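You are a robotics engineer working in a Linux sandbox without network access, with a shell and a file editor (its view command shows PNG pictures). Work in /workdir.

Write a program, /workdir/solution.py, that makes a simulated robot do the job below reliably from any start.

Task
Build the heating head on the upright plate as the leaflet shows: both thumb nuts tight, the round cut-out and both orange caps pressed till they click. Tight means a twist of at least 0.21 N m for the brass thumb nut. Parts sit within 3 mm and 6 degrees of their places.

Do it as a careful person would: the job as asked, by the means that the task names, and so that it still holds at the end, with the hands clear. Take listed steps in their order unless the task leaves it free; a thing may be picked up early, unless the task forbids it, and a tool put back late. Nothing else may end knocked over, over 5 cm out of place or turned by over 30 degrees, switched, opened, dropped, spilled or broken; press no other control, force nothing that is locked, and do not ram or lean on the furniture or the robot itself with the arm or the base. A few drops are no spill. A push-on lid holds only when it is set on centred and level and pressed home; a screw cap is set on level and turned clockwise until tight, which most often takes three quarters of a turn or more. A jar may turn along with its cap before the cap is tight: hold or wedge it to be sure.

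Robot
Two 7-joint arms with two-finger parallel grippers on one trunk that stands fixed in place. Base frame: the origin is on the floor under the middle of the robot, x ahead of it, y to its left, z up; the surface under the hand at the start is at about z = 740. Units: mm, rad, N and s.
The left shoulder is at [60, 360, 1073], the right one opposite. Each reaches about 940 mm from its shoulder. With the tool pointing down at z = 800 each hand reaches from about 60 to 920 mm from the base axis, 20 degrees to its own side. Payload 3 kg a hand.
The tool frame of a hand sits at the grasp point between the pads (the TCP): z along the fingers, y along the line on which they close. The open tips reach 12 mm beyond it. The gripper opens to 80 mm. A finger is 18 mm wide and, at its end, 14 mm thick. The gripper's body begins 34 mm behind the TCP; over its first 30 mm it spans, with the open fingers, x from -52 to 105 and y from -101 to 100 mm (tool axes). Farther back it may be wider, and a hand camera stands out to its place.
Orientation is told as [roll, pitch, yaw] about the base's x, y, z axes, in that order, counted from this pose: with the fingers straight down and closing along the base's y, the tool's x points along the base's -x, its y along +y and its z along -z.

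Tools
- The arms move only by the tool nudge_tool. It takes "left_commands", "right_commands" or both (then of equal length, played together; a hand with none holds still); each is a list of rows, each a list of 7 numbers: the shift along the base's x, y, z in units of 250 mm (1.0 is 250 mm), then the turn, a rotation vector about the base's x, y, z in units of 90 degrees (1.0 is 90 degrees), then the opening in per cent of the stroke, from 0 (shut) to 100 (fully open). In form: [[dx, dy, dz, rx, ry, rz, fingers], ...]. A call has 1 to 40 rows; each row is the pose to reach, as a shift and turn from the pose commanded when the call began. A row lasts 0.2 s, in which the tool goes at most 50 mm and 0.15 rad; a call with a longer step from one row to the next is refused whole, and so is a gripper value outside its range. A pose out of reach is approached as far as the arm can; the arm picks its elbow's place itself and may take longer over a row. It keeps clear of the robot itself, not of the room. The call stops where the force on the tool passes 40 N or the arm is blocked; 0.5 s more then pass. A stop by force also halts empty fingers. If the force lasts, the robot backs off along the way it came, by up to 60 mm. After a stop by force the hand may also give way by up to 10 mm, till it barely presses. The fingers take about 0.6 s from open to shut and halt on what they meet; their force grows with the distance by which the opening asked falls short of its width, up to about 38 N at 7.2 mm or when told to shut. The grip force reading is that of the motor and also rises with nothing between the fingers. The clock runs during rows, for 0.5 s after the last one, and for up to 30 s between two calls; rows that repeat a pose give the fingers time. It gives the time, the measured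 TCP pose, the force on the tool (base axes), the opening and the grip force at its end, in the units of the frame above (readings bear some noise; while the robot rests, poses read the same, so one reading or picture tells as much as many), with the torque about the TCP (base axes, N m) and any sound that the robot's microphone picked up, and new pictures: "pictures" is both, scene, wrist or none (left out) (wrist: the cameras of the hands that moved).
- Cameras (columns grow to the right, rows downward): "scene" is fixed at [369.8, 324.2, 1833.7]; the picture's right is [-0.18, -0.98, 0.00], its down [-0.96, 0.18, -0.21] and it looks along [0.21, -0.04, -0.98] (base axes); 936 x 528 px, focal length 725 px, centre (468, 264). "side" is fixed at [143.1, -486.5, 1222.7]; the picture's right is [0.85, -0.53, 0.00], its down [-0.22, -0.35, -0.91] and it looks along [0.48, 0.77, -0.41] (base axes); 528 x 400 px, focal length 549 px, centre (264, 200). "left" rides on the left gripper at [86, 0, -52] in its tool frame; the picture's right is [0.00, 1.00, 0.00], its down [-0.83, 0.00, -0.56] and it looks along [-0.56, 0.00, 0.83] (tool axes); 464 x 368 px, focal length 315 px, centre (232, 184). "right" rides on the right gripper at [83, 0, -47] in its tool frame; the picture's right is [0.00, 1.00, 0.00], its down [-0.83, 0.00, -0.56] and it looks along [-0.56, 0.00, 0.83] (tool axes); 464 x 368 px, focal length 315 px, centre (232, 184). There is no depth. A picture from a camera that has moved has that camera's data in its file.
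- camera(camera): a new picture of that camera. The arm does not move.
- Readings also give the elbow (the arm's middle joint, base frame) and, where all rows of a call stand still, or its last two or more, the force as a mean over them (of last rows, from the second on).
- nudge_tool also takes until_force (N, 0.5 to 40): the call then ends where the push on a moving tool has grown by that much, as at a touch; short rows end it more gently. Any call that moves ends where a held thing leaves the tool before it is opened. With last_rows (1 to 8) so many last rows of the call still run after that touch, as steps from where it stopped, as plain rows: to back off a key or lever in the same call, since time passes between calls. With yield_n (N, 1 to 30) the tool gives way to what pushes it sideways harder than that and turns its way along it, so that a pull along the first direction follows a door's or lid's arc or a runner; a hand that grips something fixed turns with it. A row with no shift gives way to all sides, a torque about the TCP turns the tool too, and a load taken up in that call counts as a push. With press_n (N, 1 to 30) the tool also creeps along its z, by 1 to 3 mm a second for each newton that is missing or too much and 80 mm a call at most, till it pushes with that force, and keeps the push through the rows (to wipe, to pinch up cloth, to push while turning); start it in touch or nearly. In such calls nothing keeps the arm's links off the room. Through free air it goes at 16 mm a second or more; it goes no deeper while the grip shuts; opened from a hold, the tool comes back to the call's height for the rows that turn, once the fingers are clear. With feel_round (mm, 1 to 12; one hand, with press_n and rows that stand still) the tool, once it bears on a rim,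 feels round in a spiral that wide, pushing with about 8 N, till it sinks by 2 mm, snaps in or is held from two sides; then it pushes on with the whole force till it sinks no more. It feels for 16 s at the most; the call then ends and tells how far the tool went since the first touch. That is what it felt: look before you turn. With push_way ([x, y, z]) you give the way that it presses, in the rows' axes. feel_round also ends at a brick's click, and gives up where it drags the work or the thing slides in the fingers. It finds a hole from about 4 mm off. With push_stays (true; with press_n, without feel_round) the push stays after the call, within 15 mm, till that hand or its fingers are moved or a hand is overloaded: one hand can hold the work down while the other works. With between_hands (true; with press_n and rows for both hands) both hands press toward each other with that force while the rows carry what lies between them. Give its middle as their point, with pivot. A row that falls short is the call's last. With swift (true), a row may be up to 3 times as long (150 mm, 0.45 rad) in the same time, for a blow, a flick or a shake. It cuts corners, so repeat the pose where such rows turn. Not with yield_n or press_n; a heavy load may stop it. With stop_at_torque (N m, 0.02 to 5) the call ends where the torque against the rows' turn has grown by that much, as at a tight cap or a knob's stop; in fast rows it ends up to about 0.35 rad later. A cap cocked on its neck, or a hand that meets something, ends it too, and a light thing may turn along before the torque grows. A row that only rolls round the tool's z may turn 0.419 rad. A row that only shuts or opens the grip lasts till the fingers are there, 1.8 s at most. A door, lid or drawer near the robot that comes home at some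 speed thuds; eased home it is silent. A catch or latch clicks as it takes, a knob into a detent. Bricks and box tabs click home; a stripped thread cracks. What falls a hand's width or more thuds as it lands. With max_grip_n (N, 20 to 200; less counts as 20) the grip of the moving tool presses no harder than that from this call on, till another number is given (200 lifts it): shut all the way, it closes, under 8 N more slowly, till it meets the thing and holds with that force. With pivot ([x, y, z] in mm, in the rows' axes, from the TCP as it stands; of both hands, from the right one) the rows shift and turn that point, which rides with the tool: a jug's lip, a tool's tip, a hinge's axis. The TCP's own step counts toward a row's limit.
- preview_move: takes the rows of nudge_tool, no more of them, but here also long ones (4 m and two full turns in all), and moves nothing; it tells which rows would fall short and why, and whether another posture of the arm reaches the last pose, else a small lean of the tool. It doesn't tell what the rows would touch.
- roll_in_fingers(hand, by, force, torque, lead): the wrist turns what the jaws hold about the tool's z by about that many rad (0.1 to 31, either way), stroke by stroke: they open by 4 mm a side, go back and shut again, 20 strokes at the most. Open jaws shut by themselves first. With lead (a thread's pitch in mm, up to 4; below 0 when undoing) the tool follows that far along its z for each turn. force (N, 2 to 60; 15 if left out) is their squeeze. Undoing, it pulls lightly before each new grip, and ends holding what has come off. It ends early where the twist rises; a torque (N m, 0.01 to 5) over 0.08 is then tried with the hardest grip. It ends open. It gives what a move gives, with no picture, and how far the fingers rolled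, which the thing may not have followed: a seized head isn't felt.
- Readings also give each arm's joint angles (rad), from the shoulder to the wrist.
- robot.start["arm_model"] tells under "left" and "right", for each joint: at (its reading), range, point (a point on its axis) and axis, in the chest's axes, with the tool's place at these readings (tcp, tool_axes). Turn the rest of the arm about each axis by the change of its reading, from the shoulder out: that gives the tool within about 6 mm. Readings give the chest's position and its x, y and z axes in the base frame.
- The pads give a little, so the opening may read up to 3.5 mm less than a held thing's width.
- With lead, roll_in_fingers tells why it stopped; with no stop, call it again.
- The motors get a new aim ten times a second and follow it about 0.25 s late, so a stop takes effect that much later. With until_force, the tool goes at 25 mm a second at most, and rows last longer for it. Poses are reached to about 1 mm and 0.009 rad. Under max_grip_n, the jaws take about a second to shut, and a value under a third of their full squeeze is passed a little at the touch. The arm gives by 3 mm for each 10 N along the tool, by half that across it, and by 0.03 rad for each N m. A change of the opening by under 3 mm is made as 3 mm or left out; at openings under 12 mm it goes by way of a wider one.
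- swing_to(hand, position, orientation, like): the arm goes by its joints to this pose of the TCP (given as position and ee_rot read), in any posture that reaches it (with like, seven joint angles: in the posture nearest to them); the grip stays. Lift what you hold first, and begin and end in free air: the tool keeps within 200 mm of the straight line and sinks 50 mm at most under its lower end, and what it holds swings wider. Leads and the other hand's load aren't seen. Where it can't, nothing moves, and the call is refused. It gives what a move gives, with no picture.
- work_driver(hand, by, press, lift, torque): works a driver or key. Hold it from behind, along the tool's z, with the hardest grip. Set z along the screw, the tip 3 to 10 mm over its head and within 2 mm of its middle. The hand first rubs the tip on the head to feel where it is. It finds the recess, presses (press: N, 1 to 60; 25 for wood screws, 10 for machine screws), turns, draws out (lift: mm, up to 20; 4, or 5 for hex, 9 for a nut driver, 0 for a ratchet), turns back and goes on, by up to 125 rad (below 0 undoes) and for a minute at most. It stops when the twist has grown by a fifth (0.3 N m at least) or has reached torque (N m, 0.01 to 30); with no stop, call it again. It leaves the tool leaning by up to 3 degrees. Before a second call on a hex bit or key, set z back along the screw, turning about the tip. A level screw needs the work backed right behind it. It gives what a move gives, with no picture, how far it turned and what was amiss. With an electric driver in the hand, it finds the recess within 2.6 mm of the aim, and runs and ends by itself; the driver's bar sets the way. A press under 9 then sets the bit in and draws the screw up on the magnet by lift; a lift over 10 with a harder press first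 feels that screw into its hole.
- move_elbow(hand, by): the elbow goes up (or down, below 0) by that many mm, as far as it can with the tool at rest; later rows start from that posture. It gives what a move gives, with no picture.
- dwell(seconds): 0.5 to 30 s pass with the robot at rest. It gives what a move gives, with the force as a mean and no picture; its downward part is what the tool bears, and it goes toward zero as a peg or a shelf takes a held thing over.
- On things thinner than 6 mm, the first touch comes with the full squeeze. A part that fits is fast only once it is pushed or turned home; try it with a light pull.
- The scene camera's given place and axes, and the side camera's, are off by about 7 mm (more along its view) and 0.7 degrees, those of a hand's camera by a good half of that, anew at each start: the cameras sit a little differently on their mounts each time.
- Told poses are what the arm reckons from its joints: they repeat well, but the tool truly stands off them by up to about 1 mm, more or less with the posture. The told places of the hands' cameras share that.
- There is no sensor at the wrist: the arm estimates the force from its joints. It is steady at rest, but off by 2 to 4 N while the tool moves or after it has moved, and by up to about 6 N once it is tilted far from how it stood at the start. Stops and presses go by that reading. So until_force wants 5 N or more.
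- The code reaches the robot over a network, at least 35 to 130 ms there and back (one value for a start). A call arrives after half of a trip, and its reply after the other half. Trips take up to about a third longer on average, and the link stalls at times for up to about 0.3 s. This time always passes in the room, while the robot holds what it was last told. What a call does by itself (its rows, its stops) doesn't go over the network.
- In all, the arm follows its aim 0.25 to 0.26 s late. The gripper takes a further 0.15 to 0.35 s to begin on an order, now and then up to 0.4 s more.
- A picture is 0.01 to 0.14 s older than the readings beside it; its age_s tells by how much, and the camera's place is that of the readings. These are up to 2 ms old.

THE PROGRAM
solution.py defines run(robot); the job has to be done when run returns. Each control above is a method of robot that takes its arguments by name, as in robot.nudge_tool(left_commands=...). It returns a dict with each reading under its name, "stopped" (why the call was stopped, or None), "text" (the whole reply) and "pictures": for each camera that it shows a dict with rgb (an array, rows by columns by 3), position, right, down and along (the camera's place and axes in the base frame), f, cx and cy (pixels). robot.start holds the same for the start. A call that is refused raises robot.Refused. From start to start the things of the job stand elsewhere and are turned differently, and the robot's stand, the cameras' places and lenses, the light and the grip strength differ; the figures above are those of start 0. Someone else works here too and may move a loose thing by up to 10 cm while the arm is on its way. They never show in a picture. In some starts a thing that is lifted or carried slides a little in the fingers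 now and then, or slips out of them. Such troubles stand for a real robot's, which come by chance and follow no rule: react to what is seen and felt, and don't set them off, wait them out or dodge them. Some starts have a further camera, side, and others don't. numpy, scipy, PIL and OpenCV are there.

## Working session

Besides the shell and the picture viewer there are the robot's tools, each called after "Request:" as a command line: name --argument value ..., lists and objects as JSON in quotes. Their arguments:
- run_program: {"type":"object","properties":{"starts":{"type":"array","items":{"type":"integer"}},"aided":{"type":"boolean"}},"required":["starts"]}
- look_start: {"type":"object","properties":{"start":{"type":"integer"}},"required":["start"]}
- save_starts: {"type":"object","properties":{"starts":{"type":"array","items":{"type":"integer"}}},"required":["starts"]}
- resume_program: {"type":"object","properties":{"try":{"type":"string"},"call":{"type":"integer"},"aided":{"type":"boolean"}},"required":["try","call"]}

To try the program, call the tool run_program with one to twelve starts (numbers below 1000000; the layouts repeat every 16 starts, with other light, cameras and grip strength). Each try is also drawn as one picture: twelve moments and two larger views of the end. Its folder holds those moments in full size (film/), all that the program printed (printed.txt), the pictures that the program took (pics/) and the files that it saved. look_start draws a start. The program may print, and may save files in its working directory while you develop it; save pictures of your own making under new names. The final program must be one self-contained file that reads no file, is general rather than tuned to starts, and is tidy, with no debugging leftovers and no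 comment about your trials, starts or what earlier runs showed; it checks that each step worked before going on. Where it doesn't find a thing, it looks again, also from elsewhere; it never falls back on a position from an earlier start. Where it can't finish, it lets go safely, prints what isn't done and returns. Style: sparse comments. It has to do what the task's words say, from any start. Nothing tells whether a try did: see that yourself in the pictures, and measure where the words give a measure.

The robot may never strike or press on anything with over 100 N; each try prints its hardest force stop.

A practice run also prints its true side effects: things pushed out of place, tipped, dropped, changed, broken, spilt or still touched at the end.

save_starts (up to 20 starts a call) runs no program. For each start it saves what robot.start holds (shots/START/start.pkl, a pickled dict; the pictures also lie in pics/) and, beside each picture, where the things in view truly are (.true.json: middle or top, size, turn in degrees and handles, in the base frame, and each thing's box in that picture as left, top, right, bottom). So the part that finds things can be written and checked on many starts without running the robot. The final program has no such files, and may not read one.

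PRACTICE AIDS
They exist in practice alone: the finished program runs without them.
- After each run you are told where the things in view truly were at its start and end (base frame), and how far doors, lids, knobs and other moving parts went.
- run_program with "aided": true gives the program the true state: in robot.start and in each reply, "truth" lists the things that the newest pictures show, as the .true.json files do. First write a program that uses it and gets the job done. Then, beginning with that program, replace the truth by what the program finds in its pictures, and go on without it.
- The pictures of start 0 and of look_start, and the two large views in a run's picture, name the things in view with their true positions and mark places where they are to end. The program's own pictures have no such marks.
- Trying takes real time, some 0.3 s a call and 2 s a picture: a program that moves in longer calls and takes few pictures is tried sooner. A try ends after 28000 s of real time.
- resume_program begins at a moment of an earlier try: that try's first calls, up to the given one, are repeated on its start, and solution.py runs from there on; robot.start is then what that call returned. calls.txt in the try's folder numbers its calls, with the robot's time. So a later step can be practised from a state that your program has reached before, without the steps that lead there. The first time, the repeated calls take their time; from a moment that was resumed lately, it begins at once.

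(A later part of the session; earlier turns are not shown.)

```bash
cd /workdir && cat dev/synth.py
```

```text
import os; os.environ['OPENBLAS_NUM_THREADS']='1'
import sys,time,pickle; sys.path.insert(0,'/workdir/src'); sys.path.insert(0,'/workdir/dev')
from a_shapes import *
import a_shapes as S
f4=np.float32
# name: (srgb colour, metal, gloss, colour jitter, texture)
MAT=dict(table=((170,158,135),0,0,.025,'cloud'),wood=((170,122,70),0,.02,.07,'grain'),pad=((168,117,62),0,.03,.06,'spots'),base=((88,47,34),0,.05,.08,'cloud'),
 alu=((152,150,152),.55,.3,.04,'alu'),holder=((160,156,154),.4,.2,.04,'alu'),steel=((150,148,150),.6,.6,.04,'alu'),zinc=((165,170,163),.85,1.,.04,'speck'),washer=((150,154,150),.8,1.,.04,'alu'),
 brass=((170,122,28),.8,.9,.08,None),flange=((40,37,37),0,.06,.05,'cloud'),tube=((24,23,21),0,.05,.05,None),black=((30,29,28),0,.08,.05,None),rubber=((42,40,39),0,.01,.04,None),
 finger=((185,186,188),0,.05,.04,None),blue=((30,52,130),0,.15,.10,None),orange=((210,90,38),0,.08,.07,None),red=((185,30,36),0,.08,.08,None),button=((135,22,24),0,.08,.08,None),
 cream=((175,155,115),0,.05,.04,None),white=((195,190,182),0,.1,.03,None),yellow=((170,172,25),0,.08,.08,None),green=((22,135,72),0,.08,.08,None),paper=((200,194,190),0,0,.03,'leaflet'),card=((190,184,180),0,0,.03,None),
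 tape=((175,168,162),0,0,.04,'text'),wall=((180,175,172),0,0,.06,'cloud'),floor=((40,110,90),0,0,.2,'patch'),bench=((32,32,36),0,.02,.1,None),robot=((205,205,208),0,.15,.04,None),
 clip=((205,155,25),0,.06,.06,None),junk0=((0,0,0),0,.1,0,None),junk1=((0,0,0),0,.1,0,None),junk2=((0,0,0),.5,.5,0,None))
MI={k:i for i,k in enumerate(MAT)}; TEX=[v[4] for v in MAT.values()]
def nrm(T):
    N=np.cross(T[:,1]-T[:,0],T[:,2]-T[:,0]); return N/(np.linalg.norm(N,axis=1,keepdims=True)+1e-12)
class Vis:
    def __init__(s,*pieces,crease=.8):
        s.T=np.concatenate([m.triangles for m,_ in pieces]); s.mat=np.concatenate([np.full(len(m.triangles),MI[n]) for m,n in pieces])
        N=nrm(s.T); V=np.repeat(N[:,None],3,1).reshape(-1,3); key=np.unique(np.round(s.T.reshape(-1,3),2),axis=0,return_inverse=True)[1].ravel()
        out=V.copy(); o=np.argsort(key); 
        if crease<1:
          for g in np.split(o,np.flatnonzero(np.diff(key[o]))+1):
            n=V[g]; u=np.unique(np.round(n,3),axis=0); out[g]=((n@u.T)>crease)@u
        s.N=(out/np.linalg.norm(out,axis=1,keepdims=True)).reshape(-1,3,3)
        P=s.T.reshape(-1,3); s.c=(P.min(0)+P.max(0))/2; s.r=np.linalg.norm(P-s.c,axis=1).max()
W='background'
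def La(profile,count=24): return lathe(W,profile,count=count)
def ring(r,h,bore,cb,c): return La([(cb,0),(r-c,0),(r,c),(r,h-c),(r-c,h),(cb,h),(bore,h-(cb-bore)),(bore,cb-bore),(cb,0)])
def Bx(x,y,z0,z1,c=0,at=(0,0)): return prism(rectangle(x,y,c)+at,z0,z1,W)
def holed(hx,hy,z0,z1,holes,corner=0):
    """plate with holes (x,y,outline,depth or None)"""
    out=[band(loop(rectangle(hx,hy,corner),z0),loop(rectangle(hx,hy,corner),z1),W,0)]
    holes=sorted(holes,key=lambda h:h[0]); cuts=[-hy]+[(a[0]+a[1][:,1].max()+b[0]+b[1][:,1].min())/2 for a,b in zip(holes,holes[1:])]+[hy]
    for (y,o,depth),lo,hi in zip(holes,cuts,cuts[1:]):
        R=rectangle(hx,hy,corner); R=np.c_[R[:,0],R[:,1].clip(lo,hi)]
        if corner: R[np.isclose(R[:,1],lo)&(lo>-hy),0]=np.sign(R[np.isclose(R[:,1],lo)&(lo>-hy),0])*hx; R[np.isclose(R[:,1],hi)&(hi<hy),0]=np.sign(R[np.isclose(R[:,1],hi)&(hi<hy),0])*hx
        c=o.mean(0)+(0,y); I=o+(0,y); ang=lambda P:np.arctan2(P[:,1]-c[1],P[:,0]-c[0])
        A=np.unique(np.round(np.r_[ang(R),ang(I)],6))
        def hit(P):
            d=np.c_[np.cos(A),np.sin(A)]; e=np.roll(P,-1,0)-P; k=np.abs(e).sum(1)>1e-9; n=np.c_[e[:,1],-e[:,0]][k]; den=d@n.T
            return c+d*np.where(den>1e-9,((P[k]-c)*n).sum(1)/np.where(den>1e-9,den,1),1e9).min(1)[:,None]
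        O,J=hit(R),hit(I); zb=z0 if depth is None else z1-depth
        out+=[band(loop(O,z1),loop(J,z1),W,0),band(loop(I,z1),loop(I,zb),W,0)]
        out+=[band(loop(J,z0),loop(O,z0),W,0)] if depth is None else [lid(I,zb,W,0),lid(R,z0,W,0,False)]
    return join(out)
C16=lambda r:circle(r,20)*1.008
def rivets(pts,z): return join([La([(3.2,z),(2.6,z+.7),(1.2,z+1.1),(0,z+1.2)],10).at(shift(x,y)) for x,y in pts])
def knurl():
    o=circle(14,72)*np.where(np.arange(72)%3==0,.955,1.003)[:,None]
    return band(loop(o*.96,5),loop(o,5.7),W,0)+band(loop(o,5.7),loop(o,14.3),W,0)+band(loop(o,14.3),loop(o*.96,15),W,0)+band(loop(o*.96,15),loop(circle(3.7,72),15),W,0)+band(loop(circle(7,72),5),loop(o*.96,5),W,0)
def sub(m,name): k=m.labels//3==CLASSES.index(name); return Mesh(m.triangles[k],m.labels[k])
def tagvis():
    r=circle(8); b=np.vstack([r[18:],r[:7],[(-19,8),(-19,-8)]]); A=np.arctan2(b[:,1],b[:,0]); A=np.unique(np.r_[A,np.linspace(-3.1,3.1,20)]); d=np.c_[np.cos(A),np.sin(A)]
    e=np.roll(b,-1,0)-b; n=np.c_[e[:,1],-e[:,0]]; den=d@n.T; O=d*np.where(den>1e-9,(b*n).sum(1)/np.where(den>1e-9,den,1),1e9).min(1)[:,None]; J=d*3.4
    blade=join([band(loop(O,0),loop(O,1.8),W,0),band(loop(O,1.8),loop(J,1.8),W,0),band(loop(J,1.8),loop(J,0),W,0),band(loop(J,0),loop(O,0),W,0)])
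    F=shift(z=5)@turn(Y,90*DEG); o=rectangle(5,6,2.5)
    sl=join([lid(o*.75,-38,W,0,False),band(loop(o*.75,-38),loop(o,-36.8),W,0),band(loop(o,-36.8),loop(o,-20.2),W,0),band(loop(o,-20.2),loop(o*.75,-19),W,0),lid(o*.75,-19,W,0)])
    return Vis((blade,'brass'),(sl.at(F),'yellow'),(Bx(5.1,1.6,-38.1,-18.9).at(F),'green'))
H4=lambda:[(y,C16(r),None) for y,r in four_holes(3.5,5.4)]
side=lambda r,x,y,z:lid(circle(r,16),0,W,0).at(shift(x,y,z)@turn(Y,np.sign(x)*90*DEG))
VIS=dict(
 plate=Vis((holed(11,70,-100,0,[(-37,C16(3.5),32),(37,C16(4),25),(0,rectangle(4.5,23.5,3),63)]),'alu'),(sub(MESHES['plate'],'rod'),'zinc'),(side(7,-11.05,37,-14),'red'),(join([side(3.7,x,y,-55) for x in(-11.05,11.05) for y in(-41,41)]),'black')),
 holder=Vis((holed(21.5,80.5,10,40,[(0,rectangle(11.4,70.5),25)]),'holder'),(Bx(45,95,0,10,1.5),'base'),(rivets([(x,y) for x in(-36,36) for y in(-86,86)],10),'washer'),(Bx(6,36,10,10.1,0,(-33,0)),'tape')),
 rack=Vis((holed(24,80,0,34,[(y,C16(r)-(4,0),d) for y,r,d in[(-62,4.8,8),(-22,4.8,8),(22,3.8,20),(62,3.4,28)]]).at(shift(-24))+holed(24,80,0,34,[(0,rectangle(4.7,24)+(6,0),30)]).at(shift(24)),'wood'),(rivets([(34,-66),(34,66)],34),'washer')),
 board=Vis((sub(MESHES['board'],'wood'),'wood'),(sub(MESHES['board'],'rod')+rivets([(34,0)],8),'washer')),
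 leaflet=Vis((MESHES['leaflet'],'paper'),(Bx(90,150,0,2,0,(100,0))+Bx(130,150,-2,0,0,(130,0)).at(shift(190)@turn(Y,-104*DEG)),'card')),
 element=Vis((sub(MESHES['element'],'tube'),'tube'),(sub(MESHES['element'],'rod'),'zinc')),tag=tagvis(),
 link=Vis((La([(0,0),(2.7,0),(3.5,.8),(3.5,22)]),'zinc'),(La([(3.5,22),(6,22),(6.5,22.5),(6.5,36.2),(5.7,37),(0,37)]),'red')),
 sensor=Vis((La([(0,0),(2.2,0),(3,1),(3,30)])+La([(0,30),(6.7,30),(6.7,41.7),(5.7,42.5),(0,42.5)],6),'brass'),(La([(3.9,42.5),(3.9,45.3),(3.3,46),(0,46)]),'black')),
 bead=Vis((ring(7.5,13,2.5,3.4,.7),'blue')),spacer=Vis((ring(8,18,3.6,4.4,.7),'steel')),washer=Vis((ring(7.9,1.8,3.3,3.5,.2),'washer')),
 nut=Vis((knurl()+La([(3.7,15),(3.1,14.4),(3.1,.6),(3.7,0),(7,0),(7,5)]),'brass'),crease=.93),
 cutout=Vis((La([(0,0),(7.2,0),(8,.8),(8,6)]),'steel'),(La([(8,6),(7.9,6),(7.9,16.1),(7.3,16.8),(0,16.8)]),'cream'),(La([(2.5,16.8),(2.5,19.5),(2.2,19.8),(0,19.8)]),'button')),
 bush=Vis((La([(3,0),(4.5,0),(4.5,8),(7.5,8),(7.5,18.3),(6.8,19),(3.4,19),(2.5,18.1),(2.5,.5),(3,0)]),'white')),
 cap=Vis((La([(0,12),(2.2,12),(2.2,1),(3.2,0),(6.2,0),(6.5,.3),(6.5,14),(4.7,16),(0,16)]),'orange')),
 shield=Vis((holed(26.5,74,10,12,H4())+Bx(1,74,0,10,0,(25.5,0))+Bx(1,74,0,10,0,(-25.5,0)),'steel')),pad=Vis((holed(22,72,0,10,H4(),3),'pad')),
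 flange=Vis((holed(25,74,0,10,H4()+[(0,C16(8.4),4)],6)+join([Bx(21,1,10,13,0,(0,y)) for y in(-66.5,-45.5,45.5,66.5)]),'flange')))
LAB=dict(MESHES); LAB['plate']=MESHES['plate']+prism(rectangle(11,70),-100,-74,'plate'); LAB['leaflet']=MESHES['leaflet']+Mesh(VIS['leaflet'].T[VIS['leaflet'].mat==MI['card']],label('leaflet',0))
def add(name,vis,cls,kind=0):
    VIS[name]=vis; LAB[name]=Mesh(vis.T,label(cls,kind))
r0=np.random.default_rng(0)
def fingervis(r):
    a=9+r.normal(0,.15); t=7.7+r.normal(0,.2); c=r.uniform(1,3); across=turn(X,-90*DEG); y1=r.uniform(.8,2.2); y0=r.uniform(-.4,.2)
    cen=np.array([0,-2.9]); O=rectangle(a,9.15,.2)+cen; I=rectangle(a-r.uniform(0,1),9.15-r.uniform(0,1),c)+cen
    pad=join([band(loop(I,y0+1),loop(O,y1+1),W,0),band(loop(O,y1+1),loop(O,t),W,0),lid(O,t,W,0),lid(I,y0+1,W,0,False)]); g=r.uniform(1,2)
    for sx in(-1,1):
        for sz in(-1,1):
            Q=np.clip((I-cen)*(sx,sz),g*.4,None)*(sx,sz)+cen; Q2=np.clip((I-cen)*(sx,sz)*.97,g,None)*(sx,sz)+cen
            pad+=band(loop(Q2,y0),loop(Q,y0+1),W,0)+lid(Q2,y0,W,0,False)
    pad=pad.at(across); k=t+r.uniform(4.2,5)
    tip=prism(rectangle(a-.2,9.1)+cen,t,k,W).at(across)
    body=band(loop(rectangle(10.5,5)+(0,21+r.normal()),-24),loop(rectangle(a-.2,(k-t+1)/2)+(0,(k+t-1)/2),-6.3),W,0)+prism(rectangle(10.5,5)+(0,21),-40,-24,W)
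    return Vis((pad,'rubber'),(tip+body,'finger'),crease=1),Mesh(pad.triangles,label('rubber',0))+tip+body
for i in range(12): VIS[f'finger{i}'],LAB[f'finger{i}']=fingervis(r0); LAB[f'finger{i}'].labels=np.where(LAB[f'finger{i}'].labels<3,0,LAB[f'finger{i}'].labels)
add('knob',Vis((La([(0,0),(11,0),(11,2.5),(10,2.6),(9,15),(8,16),(0,16)],18),'black'),(Bx(3.5,.6,16,16.1,0,(4,0)),'white'),crease=.97),'clutter')
add('clip',Vis((Bx(14,6,5,11,1)+Bx(4,6,0,5,1,(10,0))+Bx(4,6,0,5,1,(-10,0)),'clip')),'clutter')
add('motor',Vis((Bx(38,19,0,30,6),'steel'),(Bx(6,20,0,32,5,(44,0))+Bx(4,4,30,30.2,2,(10,0)),'black'),(La([(2,0),(2,15),(0,15)],8).at(shift(-38,0,15)@turn(Y,-90*DEG)),'zinc')),'clutter')
add('sink',Vis((Bx(20,12,0,3)+join([Bx(.7,12,3,22,0,(x,0)) for x in np.linspace(-19,19,9)]),'alu')),'clutter')
for i in range(40):
    ps=[]
    for j in range(r0.integers(1,5)):
        h=r0.uniform(3,30); m=Bx(*r0.uniform(3,35,2),0,h,r0.choice([0,2])) if r0.random()<.7 else La([(0,0),(q:=r0.choice([r0.uniform(2,4),r0.uniform(10,25)]),0),(q,h),(0,h)],12)
        ps.append((m.at(shift(*r0.normal(0,12,2),j*r0.uniform(0,5))@turn(Z,r0.choice([0,r0.uniform(0,6)]))),r0.choice(['junk0','junk1','junk2','green','black'])))
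    add(f'junk{i}',Vis(*ps),'clutter')
def grid(x0,x1,y0,y1,n):
    xs=np.linspace(x0,x1,n+1); ys=np.linspace(y0,y1,n+1)
    return join([lid(np.array([(b,d),(a,d),(a,c),(b,c)]),0,W,0) for a,b in zip(xs,xs[1:]) for c,d in zip(ys,ys[1:])])
add('robot',Vis((La([(0,0),(70,0),(70,20),(55,60),(55,200),(40,260),(0,280)],16),'robot'),(La([(56,120),(56,135)],16),'black')),W)
add('bench',Vis((Bx(90,300,-30,25),'bench')),W)
LEAF=(cv2.imread('/workdir/dev/leaflet.png')[...,::-1]/f4(200)).astype(f4)**2.2
LEAFS=[cv2.GaussianBlur(LEAF,(0,0),s) for s in(.3,.8,1.5)]
TXT=np.full((48,288),255,'u1'); cv2.putText(TXT,'HEATING HEAD',(14,37),0,1.17,25,4,cv2.LINE_AA); TXT=TXT/f4(255)
def noise(n,s,r): 
    k=np.fft.fftfreq(n); K=k[:,None]**2+k**2; a=np.fft.ifft2(np.fft.fft2(r.normal(size=(n,n)))*np.exp(-K*(2*np.pi*s)**2/2)).real; return (a/a.std()).astype(f4)
NZ=noise(256,2,r0); NZ=(NZ*.35+noise(256,6,r0)*.55+noise(256,16,r0)*.75); N1=noise(256,2,r0)
def samp(t,u,v,border=cv2.BORDER_WRAP):
    n=len(u); m=-n%1024; u=np.pad(u.astype(f4),(0,m)).reshape(-1,1024); v=np.pad(v.astype(f4),(0,m)).reshape(-1,1024)
    if border==cv2.BORDER_WRAP: u%=256; v%=256
    o=cv2.remap(t,u,v,cv2.INTER_LINEAR,borderMode=border); return o.reshape(n+m,-1)[:n].squeeze(-1) if t.ndim==2 else o.reshape(n+m,-1)[:n]
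HEIGHT=dict(element=120,link=37,sensor=46,bead=13,spacer=18,shield=12,pad=10,flange=13,tag=10,washer=1.8,nut=15,cutout=19.8,bush=19,cap=16)
WIDTH=dict(element=42,link=13,sensor=12.5,bead=15,spacer=16,shield=53,pad=44,flange=50,tag=12,washer=15.8,nut=28,cutout=16,bush=15,cap=13)
ORDER=[('element',0,-63),('link',37,-22),('sensor',-37,-30),('bead',19,1),('bead',-19,1),('spacer',56,0),('spacer',-56,0),('shield',0,8),('pad',0,20),('flange',0,30),('tag',56,40),('washer',-56,40),
 ('nut',56,41.8),('nut',-56,41.8),('cutout',0,36),('bush',19,32),('bush',-19,32),('cap',19,51),('cap',-19,51)]
R0=pose(rotation=np.diag([-1.,1,-1])); MOUNT=pose((86.35,0,-52.1),np.array([(0,1,0),(-.827,0,-.562),(-.562,0,.827)]).T)
def jit(r,t,a): return pose(r.normal(0,t,3),spin(r.normal(0,a*DEG,3)))
def rest(name,F,z):
    F=F.copy(); F[2,3]+=z-apply(F,VIS[name].T.reshape(-1,3))[:,2].min(); return F
def loose(name,r,xy,z):
    u=r.random(); tilt=0
    if name in('cap','cutout'): tilt=90 if u<.8 else 0 if u<.93 else 180
    elif name in('link','sensor'): tilt=0 if u<.72 else 84 if u<.97 else 180
    elif name=='element': tilt=90
    elif name in('tag','washer'): tilt=0 if u<.6 else r.uniform(5,55) if u<.9 else 180
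    elif name in('bead','spacer','bush','nut'): tilt=0 if u<.8 else 90 if u<.93 else 180
    elif u>.95: tilt=180
    ax=turn(Z,r.uniform(0,7)) if name in('tag','sensor') else np.eye(4)
    return rest(name,shift(*xy)@turn(Z,r.uniform(0,7))@turn(Y,tilt*DEG)@ax,z)
def scene(r):
    I=[]; P=shift(655,300,853)@turn(Z,r.normal(0,.03)); RK=shift(602+r.normal(0,15),525+r.normal(0,15),740)@turn(Z,r.normal(0,.05)); B=shift(602+r.normal(0,15),75+r.normal(0,15),740)@turn(Z,r.normal(0,.05))
    LF=shift(r.uniform(760,880),r.uniform(230,480),740)@turn(Z,r.normal(0,.1))
    I+=[('plate',P),('holder',P@shift(z=-113)),('rack',RK),('board',B),('leaflet',LF)]
    k=0 if r.random()<.2 else r.integers(0,20); mode=r.choice(['look','plate','grasp','hold'],p=[.56,.17,.07,.20]); held=None; foci=[]; lo=[]
    if k==19 and mode in('hold',): k=18
    hot=np.array([r.uniform(350,850),r.uniform(-130,850)]); taken=[]
    def ground(xy,rad):
        for F,hx,hy,z in((P,24,83,None),(RK,48,80,774),(B,48,84,748),(P,45,95,750),(LF@shift(100),95,210,None)):
            q=np.abs(apply(inverse(F),[*xy,0])[:2])-(hx,hy)
            if q.max()<-3 and rad<30 and z: return z
            if q.max()<rad*.7: return None
        return 740
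    def spot(rad,near=None):
        for t in range(30):
            xy=near+r.normal(0,25,2) if near is not None and t<10 else hot+r.normal(0,38,2) if r.random()<(.55 if rad<30 else .25) else np.array([r.uniform(320,860),r.uniform(-140,880)])
            z=ground(xy,rad)
            if z and all(np.hypot(*(xy-c))>(rad+q)*(.55 if max(rad,q)>50 else .95) for c,q in taken): break
        taken.append((xy,rad)); return xy,z or 740
    es=jit(r,.4,.6) if k<8 else jit(r,.15,.1); dz=r.normal(0,.8)
    for i,(n,y,z) in enumerate(ORDER):
        F=P@(es if n in('element','bead','cap') else np.eye(4))@shift(0,y,z+(dz if n in('element','bead','cap') else 0))@jit(r,.2,.2 if n in('shield','pad','flange','element') else 1)
        if n=='tag': F=F@turn(Z,r.normal(0,.07))
        elif n not in('element','shield','pad','flange'): F=F@turn(Z,r.uniform(0,7))
        if i<k:
            if i==k-1 and r.random()<.25: F=F@shift(z=r.uniform(0,max(3,48-z) if n!='element' else 30))@jit(r,0,2 if n in('shield','pad','flange','element') else 6)
            I.append((n,F)); foci.append((apply(F,VIS[n].c),1+3*(i>=k-2)))
        elif i==k and mode=='hold': held=(n,F)
        else:
            if n=='element' and r.random()<.9: F=RK@shift(30,0,4)@jit(r,.5,1.5)
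            elif n=='bush' and r.random()<.7: F=RK@shift(-28,-22 if y>0 else -62,26)@jit(r,.2,1)
            elif n in('tag','washer') and r.random()<.15: F=B@shift(26,50 if n=='tag' else -50,16)@turn(Z,r.normal(0,.2))
            else: F=loose(n,r,*spot(VIS[n].r*(1 if VIS[n].r>50 else .8),B[:2,3] if n in('tag','washer') and r.random()<.75 else None))
            I.append((n,F)); lo.append((n,F))
    for n in r.choice(['bead','spacer','washer','nut','cutout','bush','cap','link','sensor','tag','washer','cutout','spacer'],r.integers(0,9)):
        F=loose(n,r,*spot(VIS[n].r*.8)); I.append((n,F)); lo.append((n,F))
    junk=[]
    for n in list(r.choice(['knob','clip','motor','sink'],r.integers(0,4)))+[f'junk{j}' for j in r.integers(0,40,r.integers(0,4))]:
        xy,z=spot(VIS[n].r); F=shift(*xy,z)@turn(Z,r.uniform(0,7)); I.append((n,F)); junk.append((n,F))
    if r.random()<.5: I+=[('bench',shift(r.uniform(60,160),r.uniform(0,500),740)),('robot',shift(60,r.uniform(200,500),765))]
    if r.random()<.2: I.append(('robot',shift(r.uniform(300,700),r.uniform(-300,-100),r.uniform(800,1000))@jit(r,0,60)))
    yaw=r.uniform(-np.pi,np.pi) if r.random()<.6 else r.choice([0,90,-90])*DEG+r.normal(0,.1); width=r.choice([80,r.uniform(0,80)]); M=MOUNT@jit(r,2,.8)
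    if mode in('look','plate') or (mode=='grasp' and not lo):
        u=r.random()
        if mode=='plate': T=apply(P,(0,r.uniform(-65,65),r.uniform(-10,55))); d=r.uniform(100,260)
        elif u<.62 and lo:
            n,F=lo[r.integers(len(lo))]; T=apply(F,VIS[n].c+r.uniform(-1,1,3)*np.ptp(VIS[n].T.reshape(-1,3),axis=0)*.4); d=r.uniform(100,400)
        elif u<.70 and junk: n,F=junk[0]; T=apply(F,VIS[n].c); d=r.uniform(130,450)
        else:
            F,s=[(P@shift(z=-60),(40,80,50)),(RK@shift(z=30),(50,80,20)),(B@shift(z=8),(50,85,2)),(LF@turn(Y,-60*DEG)@shift(80),(100,220,1)),(shift(600,400,740),(450,700,1))][r.choice(5,p=[.25,.15,.15,.3,.15])]
            T=apply(F,r.uniform(-1,1,3)*s); d=r.uniform(130,480)
        R=turn(Z,yaw)@turn(Y,r.uniform(-28,40)*DEG)@turn(X,r.normal(0,.1))@R0
        ray=unit([r.uniform(-.6,.6),r.uniform(-.45,.45),1]); H=R.copy(); H[:3,3]=T-apply(R@M,ray*d); foc=[T]
    else:
        n,F=held if held else lo[r.integers(len(lo))]
        up=F[2,2]>.7; flat=n in('shield','pad','flange')
        if held:
            tilt=r.choice([0,r.normal(0,.25)],p=[.7,.3]) if n not in('cap','cutout') else r.choice([-45*DEG+r.normal(0,.2),r.normal(0,.3)],p=[.75,.25])
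            gy=r.choice([-90,90])*DEG if flat else r.choice([0,180])*DEG if n in('element','tag') else r.choice([yaw,np.pi/2,-np.pi/2])
            gz=dict(element=r.uniform(100,122),link=r.uniform(30,42),sensor=r.uniform(37,48),washer=r.uniform(10,12.5),bush=r.uniform(17,26)).get(n,r.uniform(11.5,19))
            if n in('cap','cutout'): gz=r.uniform(8,20)
            F=F if flat or n in('element','tag') else pose(F[:3,3])
            G=shift(r.uniform(-32,-24) if n=='tag' else 0,r.normal(0,15) if flat else 0,gz)@turn(Z,gy)@turn(Y,tilt)@R0@shift(r.normal(0,1.5),r.normal(0,.2))@turn(Y,r.normal(0,.06))
            if r.random()<.65: F=shift(r.normal(0,2),r.normal(0,2))@F; F[2,3]=max(F[2,3],(853+(57 if n not in('element','link','sensor','cutout') else 0)))+r.uniform(-8,25)
            else: xy,z=spot(20); F=shift(*xy,z+r.choice([r.uniform(0,30),r.uniform(30,220)]))@turn(Z,r.uniform(0,7))@turn(Y,r.choice([0,r.uniform(-1.6,1.6)]) if n in('cap','cutout') else r.normal(0,.1))@pose(rotation=F[:3,:3])
            H=F@G; width=WIDTH[n]-r.uniform(0,2); I.append((n,F@turn(Z,0 if flat or n in('element','tag') else r.normal(0,.1)+gy)))
            foc=[apply(F,VIS[n].c+r.uniform(-1,1,3)*np.ptp(VIS[n].T.reshape(-1,3),axis=0)*.45),apply(F,(0,0,r.uniform(-15,5))),H[:3,3]]
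        else:
            c=apply(F,VIS[n].c); H=shift(*(c+r.normal(0,2,3)))@shift(z=r.uniform(5,50)+(50 if n=='element' else 0))@turn(Z,yaw)@turn(Y,r.choice([0,r.uniform(-.5,.9)]))@R0
            width=min(80,WIDTH[n]+r.uniform(4,40)); foc=[c,c,H[:3,3]]
    fn=f'finger{r.integers(12)}'; I+=[(fn,H@shift(y=width/2)),(fn,H@turn(Z,np.pi)@shift(y=width/2))]
    if r.random()<.12: foc=foc+[apply(H,(0,r.choice([-1,1])*(width/2+4),3))]*2
    return I,H@M,foc
GRID={}
def render(I,CAM,f,centre,size,r,ss=2):
    """centre: principal point in crop pixel coordinates"""
    inv=inverse(CAM); w,h=size[0]*ss,size[1]*ss; F=f*ss; c=(np.array(centre)+.5)*ss-.5
    pl=np.array([(1,0,c[0]/F),(-1,0,(w-c[0])/F),(0,1,c[1]/F),(0,-1,(h-c[1])/F)]); pl/=np.linalg.norm(pl,axis=1,keepdims=True)
    I=[(n,A,inv@A) for n,A in I]; I=[(n,A,Q) for n,A,Q in I if (pl@apply(Q,VIS[n].c)).min()>-VIS[n].r]
    u,v=np.meshgrid(np.arange(w,dtype=f4),np.arange(h,dtype=f4)); ray=np.stack([(u-f4(c[0]))/f4(F),(v-f4(c[1]))/f4(F),np.ones_like(u)],-1).reshape(-1,3)@CAM[:3,:3].T.astype(f4); eye=CAM[:3,3].astype(f4)
    t=(740-eye[2])/np.minimum(ray[:,2],-.02); Pw=eye+ray*t[:,None]; mat=np.zeros(w*h,int); N=np.zeros((w*h,3),f4); N[:,2]=1
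    mat[Pw[:,0]>r.uniform(1000,1150)]=MI['wall']; mat[Pw[:,1]>r.uniform(900,1050)]=MI['wall']; mat[Pw[:,0]<r.uniform(150,300)]=MI[r.choice(['floor','bench','wall'])]
    L=Pw.copy(); lab=np.zeros(w*h,'u1'); isf=np.zeros(w*h,bool)
    if I:
        T=np.concatenate([apply(Q,VIS[n].T) for n,A,Q in I]); idx,iz=rasterize(T,F,c,(w,h)); idx=idx.ravel(); iz=iz.ravel(); k=np.flatnonzero((idx>=0)&(iz*t>.999)); ti=idx[k]
        used,ti=np.unique(ti,return_inverse=True); Tw=apply(CAM,T[used]); Nw=np.concatenate([VIS[n].N@A[:3,:3].T for n,A,Q in I])[used]
        own=np.concatenate([np.full(len(VIS[n].T),i) for i,(n,A,Q) in enumerate(I)])[used]
        Pw[k]=eye+ray[k]/iz[k,None].astype(f4); mat[k]=np.concatenate([VIS[n].mat for n,A,Q in I])[used][ti]
        E=np.stack([Tw[:,1]-Tw[:,0],Tw[:,2]-Tw[:,0],nrm(Tw)],1); G=np.linalg.solve(E,np.stack([Nw[:,1]-Nw[:,0],Nw[:,2]-Nw[:,0],0*Nw[:,0]],1)).astype(f4)
        N[k]=Nw[:,0].astype(f4)[ti]+np.einsum('ni,nij->nj',Pw[k]-Tw[:,0].astype(f4)[ti],G[ti]); o=own[ti]
        for i in np.unique(own):
            q=k[o==i]; n,A,_=I[i]; A=inverse(A@shift(z=5)@turn(Y,-60*DEG) if n=='leaflet' else A); L[q]=apply(A,Pw[q]); isf[q]=n.startswith('finger')
        idx,iz=rasterize(np.concatenate([apply(Q,LAB[n].triangles) for n,A,Q in I]),F,c,(w,h)); idx=idx.ravel(); k=np.flatnonzero((idx>=0)&(iz.ravel()*t>.999)); lab[k]=np.concatenate([LAB[n].labels for n,A,Q in I])[idx[k]]
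    col=np.array([m[0] for m in MAT.values()],f4)/255
    for j in('junk0','junk1'): col[MI[j]]=np.array([(30,140,60),(200,200,200),(30,30,32),(120,120,125),(90,45,35),(20,90,50),(220,215,200),(190,30,30),(205,160,30)][r.integers(9)])/255*r.uniform(.8,1.1)
    col[MI['junk2']]=r.uniform(.4,.7)
    J=np.array([m[3] for m in MAT.values()])[:,None]; col=(col*np.exp(r.normal(0,1,col.shape)*J*.55+r.normal(0,.06,(len(col),1))))**2.2
    if r.random()<.15: col[0]*=np.exp(r.normal(0,.05,3)+r.normal(0,.25))
    met=(np.array([m[1] for m in MAT.values()])*r.uniform(.6,1.3,len(col))).clip(0,1).astype(f4); glo=(np.array([m[2] for m in MAT.values()])*r.uniform(.3,1.6,len(col))).astype(f4)
    alb=col.astype(f4)[mat]; dist=np.median(np.linalg.norm(Pw[::97]-eye,axis=1))
    for m in np.flatnonzero(np.bincount(mat)):
        tx=TEX[m]
        if not tx: continue
        q=np.flatnonzero(mat==m); x,y,z=L[q].T; a,b=r.uniform(0,256,2); g=1
        if tx=='cloud': s=r.uniform(.15,.6); g=1+r.uniform(.02,.1)*samp(NZ,(x+z)*s+a,(y+z*.7)*s+b)
        elif tx=='patch': alb[q[samp(NZ,x*.3+a,y*.3+b)>.3]]=.3
        elif tx=='grain': g=1+r.uniform(.04,.17)*samp(NZ,(x+z)*r.uniform(.8,2.5)+a+y*r.normal(0,.15),y*.2+b)
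        elif tx=='spots': g=1-r.uniform(.05,.2)*(samp(N1,(x+z)*1.3+a,(y+z)*1.3+b)-.6).clip(0)+.04*samp(NZ,x+a,y+b)
        elif tx=='alu':
            g=1+r.uniform(0,.05)*samp(NZ,(x+z)*2+a,(y+z*.3)*2+b); s=r.choice([.03,.1,.3])*(np.abs(N[q,2])>.9)+.02
            N[q,0]+=s*samp(NZ,(x+z)*2+b,y*.7+a); N[q,1]+=s*samp(NZ,(x+z)*2+a,y*.7+b)
        elif tx=='speck':
            g=1+r.uniform(.05,.25)*samp(N1,(x-y)*3+a,z*r.uniform(1.5,4)+b); N[q,2]+=r.choice([.05,.15,.4])*np.sin(z*r.uniform(4,6.5)); N[q,0]+=.12*samp(N1,(x-y)*3+b,z*3+a)
        elif tx=='text': g=samp(TXT,(36-y)*4,(-27-x)*4,cv2.BORDER_REPLICATE)
        elif tx=='leaflet':
            c3=samp(LEAFS[min(2,int(dist/150))],(y+210)*2.5,x*2.5,cv2.BORDER_REPLICATE); c3[z<-.5]=r.uniform(.7,1); alb[q]*=c3[:,r.permutation(3)] if r.random()<.08 else c3; continue
        alb[q]*=np.asarray(g,f4).clip(.05)[...,None]
    N/=np.sqrt((N*N).sum(1))[:,None]; ray/=np.sqrt((ray*ray).sum(1))[:,None]; dn=(ray*N).sum(1); Rf=ray-2*dn[:,None]*N
    Ls=np.c_[r.normal(0,.6,(3,2)),np.ones(3)]; Ls[2]=-ray[len(ray)//2]+r.normal(0,.3,3)
    if r.random()<.25: Ls[0]=ray[len(ray)//2+w//2]*(1,1,-1)+r.normal(0,.15,3)
    Ls=(Ls/np.linalg.norm(Ls,axis=1,keepdims=True)).astype(f4); kl=(r.uniform(0,1,3)*(.6,.4,.3)).astype(f4); amb=r.uniform(.35,1); hs=r.uniform(.2,.45)
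    shade=(amb*(1-hs+hs*N[:,2])+(N@Ls.T).clip(0)@kl)/(amb+Ls[:,2].clip(0)@kl)
    tint=np.exp(r.normal(0,.03,3)+np.array([.06,0,-.1])*r.uniform(0,1.5)).astype(f4); shade=shade[:,None]*(1+(tint-1)*(1-N[:,2:]))
    up=1/(1+np.exp(-Rf[:,2:]*f4(r.uniform(3,12)))); env=(col[0]/col[0].mean()*r.uniform(.45,1.05)).astype(f4)*(1-up)+up*(r.uniform(.5,1.3)+(r.uniform(-.45,.3))*Rf[:,2:].clip(0))*np.exp(r.normal(0,.03,3)).astype(f4)
    a,b=r.uniform(0,256,2); env*=np.exp(r.uniform(.05,.35)*samp(NZ,Rf[:,0]*25+Rf[:,2]*15+a,Rf[:,1]*25+b))[:,None]
    spec=np.exp((Rf@Ls.T-1)*np.exp(r.uniform(np.log(8),np.log(90),3)).astype(f4))@(r.uniform(0,1,3)*(9,5,1.5)).astype(f4)
    mm=met[mat][:,None]; gg=glo[mat][:,None]
    img=alb*((1-mm)*shade+mm*(env+gg*spec[:,None]))+(1-mm)*gg*(.12*spec[:,None]+.04*env*(1+4*(1+dn[:,None]).clip(0,1)**3))*(mm<.1)
    hz=Pw[:,2].reshape(h,w); ppm=F/dist; hz=np.where(isf.reshape(h,w),np.median(hz),hz).astype(f4); ao=np.ones((h,w),f4); small=cv2.resize(hz,(w//4,h//4),interpolation=cv2.INTER_NEAREST)
    for rad,kk in((r.uniform(1.5,4),r.uniform(.1,.6)),(r.uniform(6,16),r.uniform(.15,.9))):
        acc=np.zeros_like(small); n=12; sh=r.normal(0,.4,2)
        for j in range(n):
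            d=rad*ppm/4*np.sqrt((j+.5)/n)*1.5; dx,dy=d*(np.cos(j*2.4)+sh[0]),d*(np.sin(j*2.4)+sh[1])
            dz=cv2.warpAffine(small,np.array([[1,0,dx],[0,1,dy]]),small.shape[::-1],flags=cv2.INTER_NEAREST,borderMode=cv2.BORDER_REPLICATE)-small
            acc+=(dz/rad).clip(0,1)/(1+(dz/rad/6)**2)
        acc=cv2.GaussianBlur(acc/n,(0,0),max(.5,rad*ppm/4*.22)); ao*=1-kk*cv2.resize(acc,(w,h))*(.4+.6*np.abs(N[:,2]).reshape(h,w)+.3)
    ao=ao.ravel().clip(.12); ao[isf]=r.uniform(.6,1.3)
    hole=(lab%3==2)&~np.isin(mat,[MI[k] for k in('red','black','steel','zinc','tube')])|(lab%3==2)&np.isin(lab//3,[CLASSES.index(k) for k in('spacer','shield')])&(mat!=MI['zinc'])
    ao[hole]*=np.where(np.isin(lab[hole]//3,[14,15]),r.uniform(.5,1),r.uniform(.08,.6))
    s=r.uniform(.05,.25); a,b=r.uniform(0,256,2); sd=samp(NZ,(Pw[:,0]+Pw[:,2]*.4)*s+a,(Pw[:,1]-Pw[:,2]*.3)*s+b); ao*=1-r.uniform(0,.5)/(1+np.exp(-(sd-r.normal(.3,.5))*r.uniform(1,7)))
    img*=ao[:,None]*f4(np.exp(r.normal(0.03,.15))); img=img.clip(0); p=r.uniform(2,5); img=(img/(1+img**p)**(1/p))**f4(1/2.2); img=img.reshape(h,w,3)
    if ss>1:
        box=cv2.resize(img,size,interpolation=cv2.INTER_AREA)
        if r.random()<.4: ch=(np.indices(size[::-1]).sum(0)%2==0)[...,None] if r.random()<.0 else None; box=.5*box+.25*(img[::2,::2]+img[1::2,1::2])
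        img=box
    return (img*255+.5).clip(0,255).astype('u1'),lab.reshape(h,w)
def sample(r,size=144):
    while True:
        I,CAM,foc=scene(r)
        if CAM[2,3]<780 or (np.abs(CAM[:3,3]-(655,300,850))<(45,95,85)).all() or apply(inverse(I[4][1]@turn(Y,-60*DEG)),CAM[:3,3])[2]<40: continue
        out=[]; f=314.7*np.exp(r.normal(0,.04))
        for T in [foc[j] for j in r.permutation(len(foc))[:1+(r.random()<.3)]]:
            q=apply(inverse(CAM),T)
            if q[2]<40: continue
            uv=q[:2]/q[2]*f+(231.5,183.5)+r.normal(0,14,2); o=(uv-size/2).clip(-10,(474-size,385-size))
            out.append(render(I,CAM,f,(231.5,183.5)-o,(size,size),r))
        if out: return out
PAL=np.random.default_rng(3).integers(40,255,(22,3)); PAL[0]=0
PAL[1:]=[(70,70,70),(120,50,30),(150,150,190),(0,255,255),(170,120,60),(90,0,120),(255,0,0),(255,200,0),(0,60,255),(255,0,255),(120,200,160),(255,150,90),(60,110,90),(170,255,0),(255,150,200),(255,255,0),(0,200,0),(255,255,255),(255,100,0),(100,100,160),(200,0,100)]
def colour(lab): return (PAL[lab//3]*np.array([.7,1,.35])[lab%3][...,None]).astype('u1')
if __name__=='__main__':
    if sys.argv[1]=='show':
        from lib import sheet
        r=np.random.default_rng(int(sys.argv[2])); t=time.time(); o=[]
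        while len(o)<72: o+=sample(r)
        print((time.time()-t)/len(o)); sheet([a for a,b in o[:72]],'../v/a.png',cols=12); sheet([colour(b)[::2,::2] for a,b in o[:72]],'../v/b.png',cols=12)
    else:
        r=np.random.default_rng(int(sys.argv[2])); os.makedirs('/workdir/data',exist_ok=True)
        for s in range(int(sys.argv[3])):
            o=[]
            while len(o)<1000:
                try: o+=[(cv2.imencode('.jpg',a,[cv2.IMWRITE_JPEG_QUALITY,98,cv2.IMWRITE_JPEG_SAMPLING_FACTOR,cv2.IMWRITE_JPEG_SAMPLING_FACTOR_444])[1].tobytes(),cv2.imencode('.png',b)[1].tobytes()) for a,b in sample(r)]
                except np.linalg.LinAlgError: pass
            pickle.dump(o,open(f'/workdir/data/tmp{sys.argv[2]}','wb')); os.rename(f'/workdir/data/tmp{sys.argv[2]}',f'/workdir/data/syn_{sys.argv[2]}_{s}.pkl')
```

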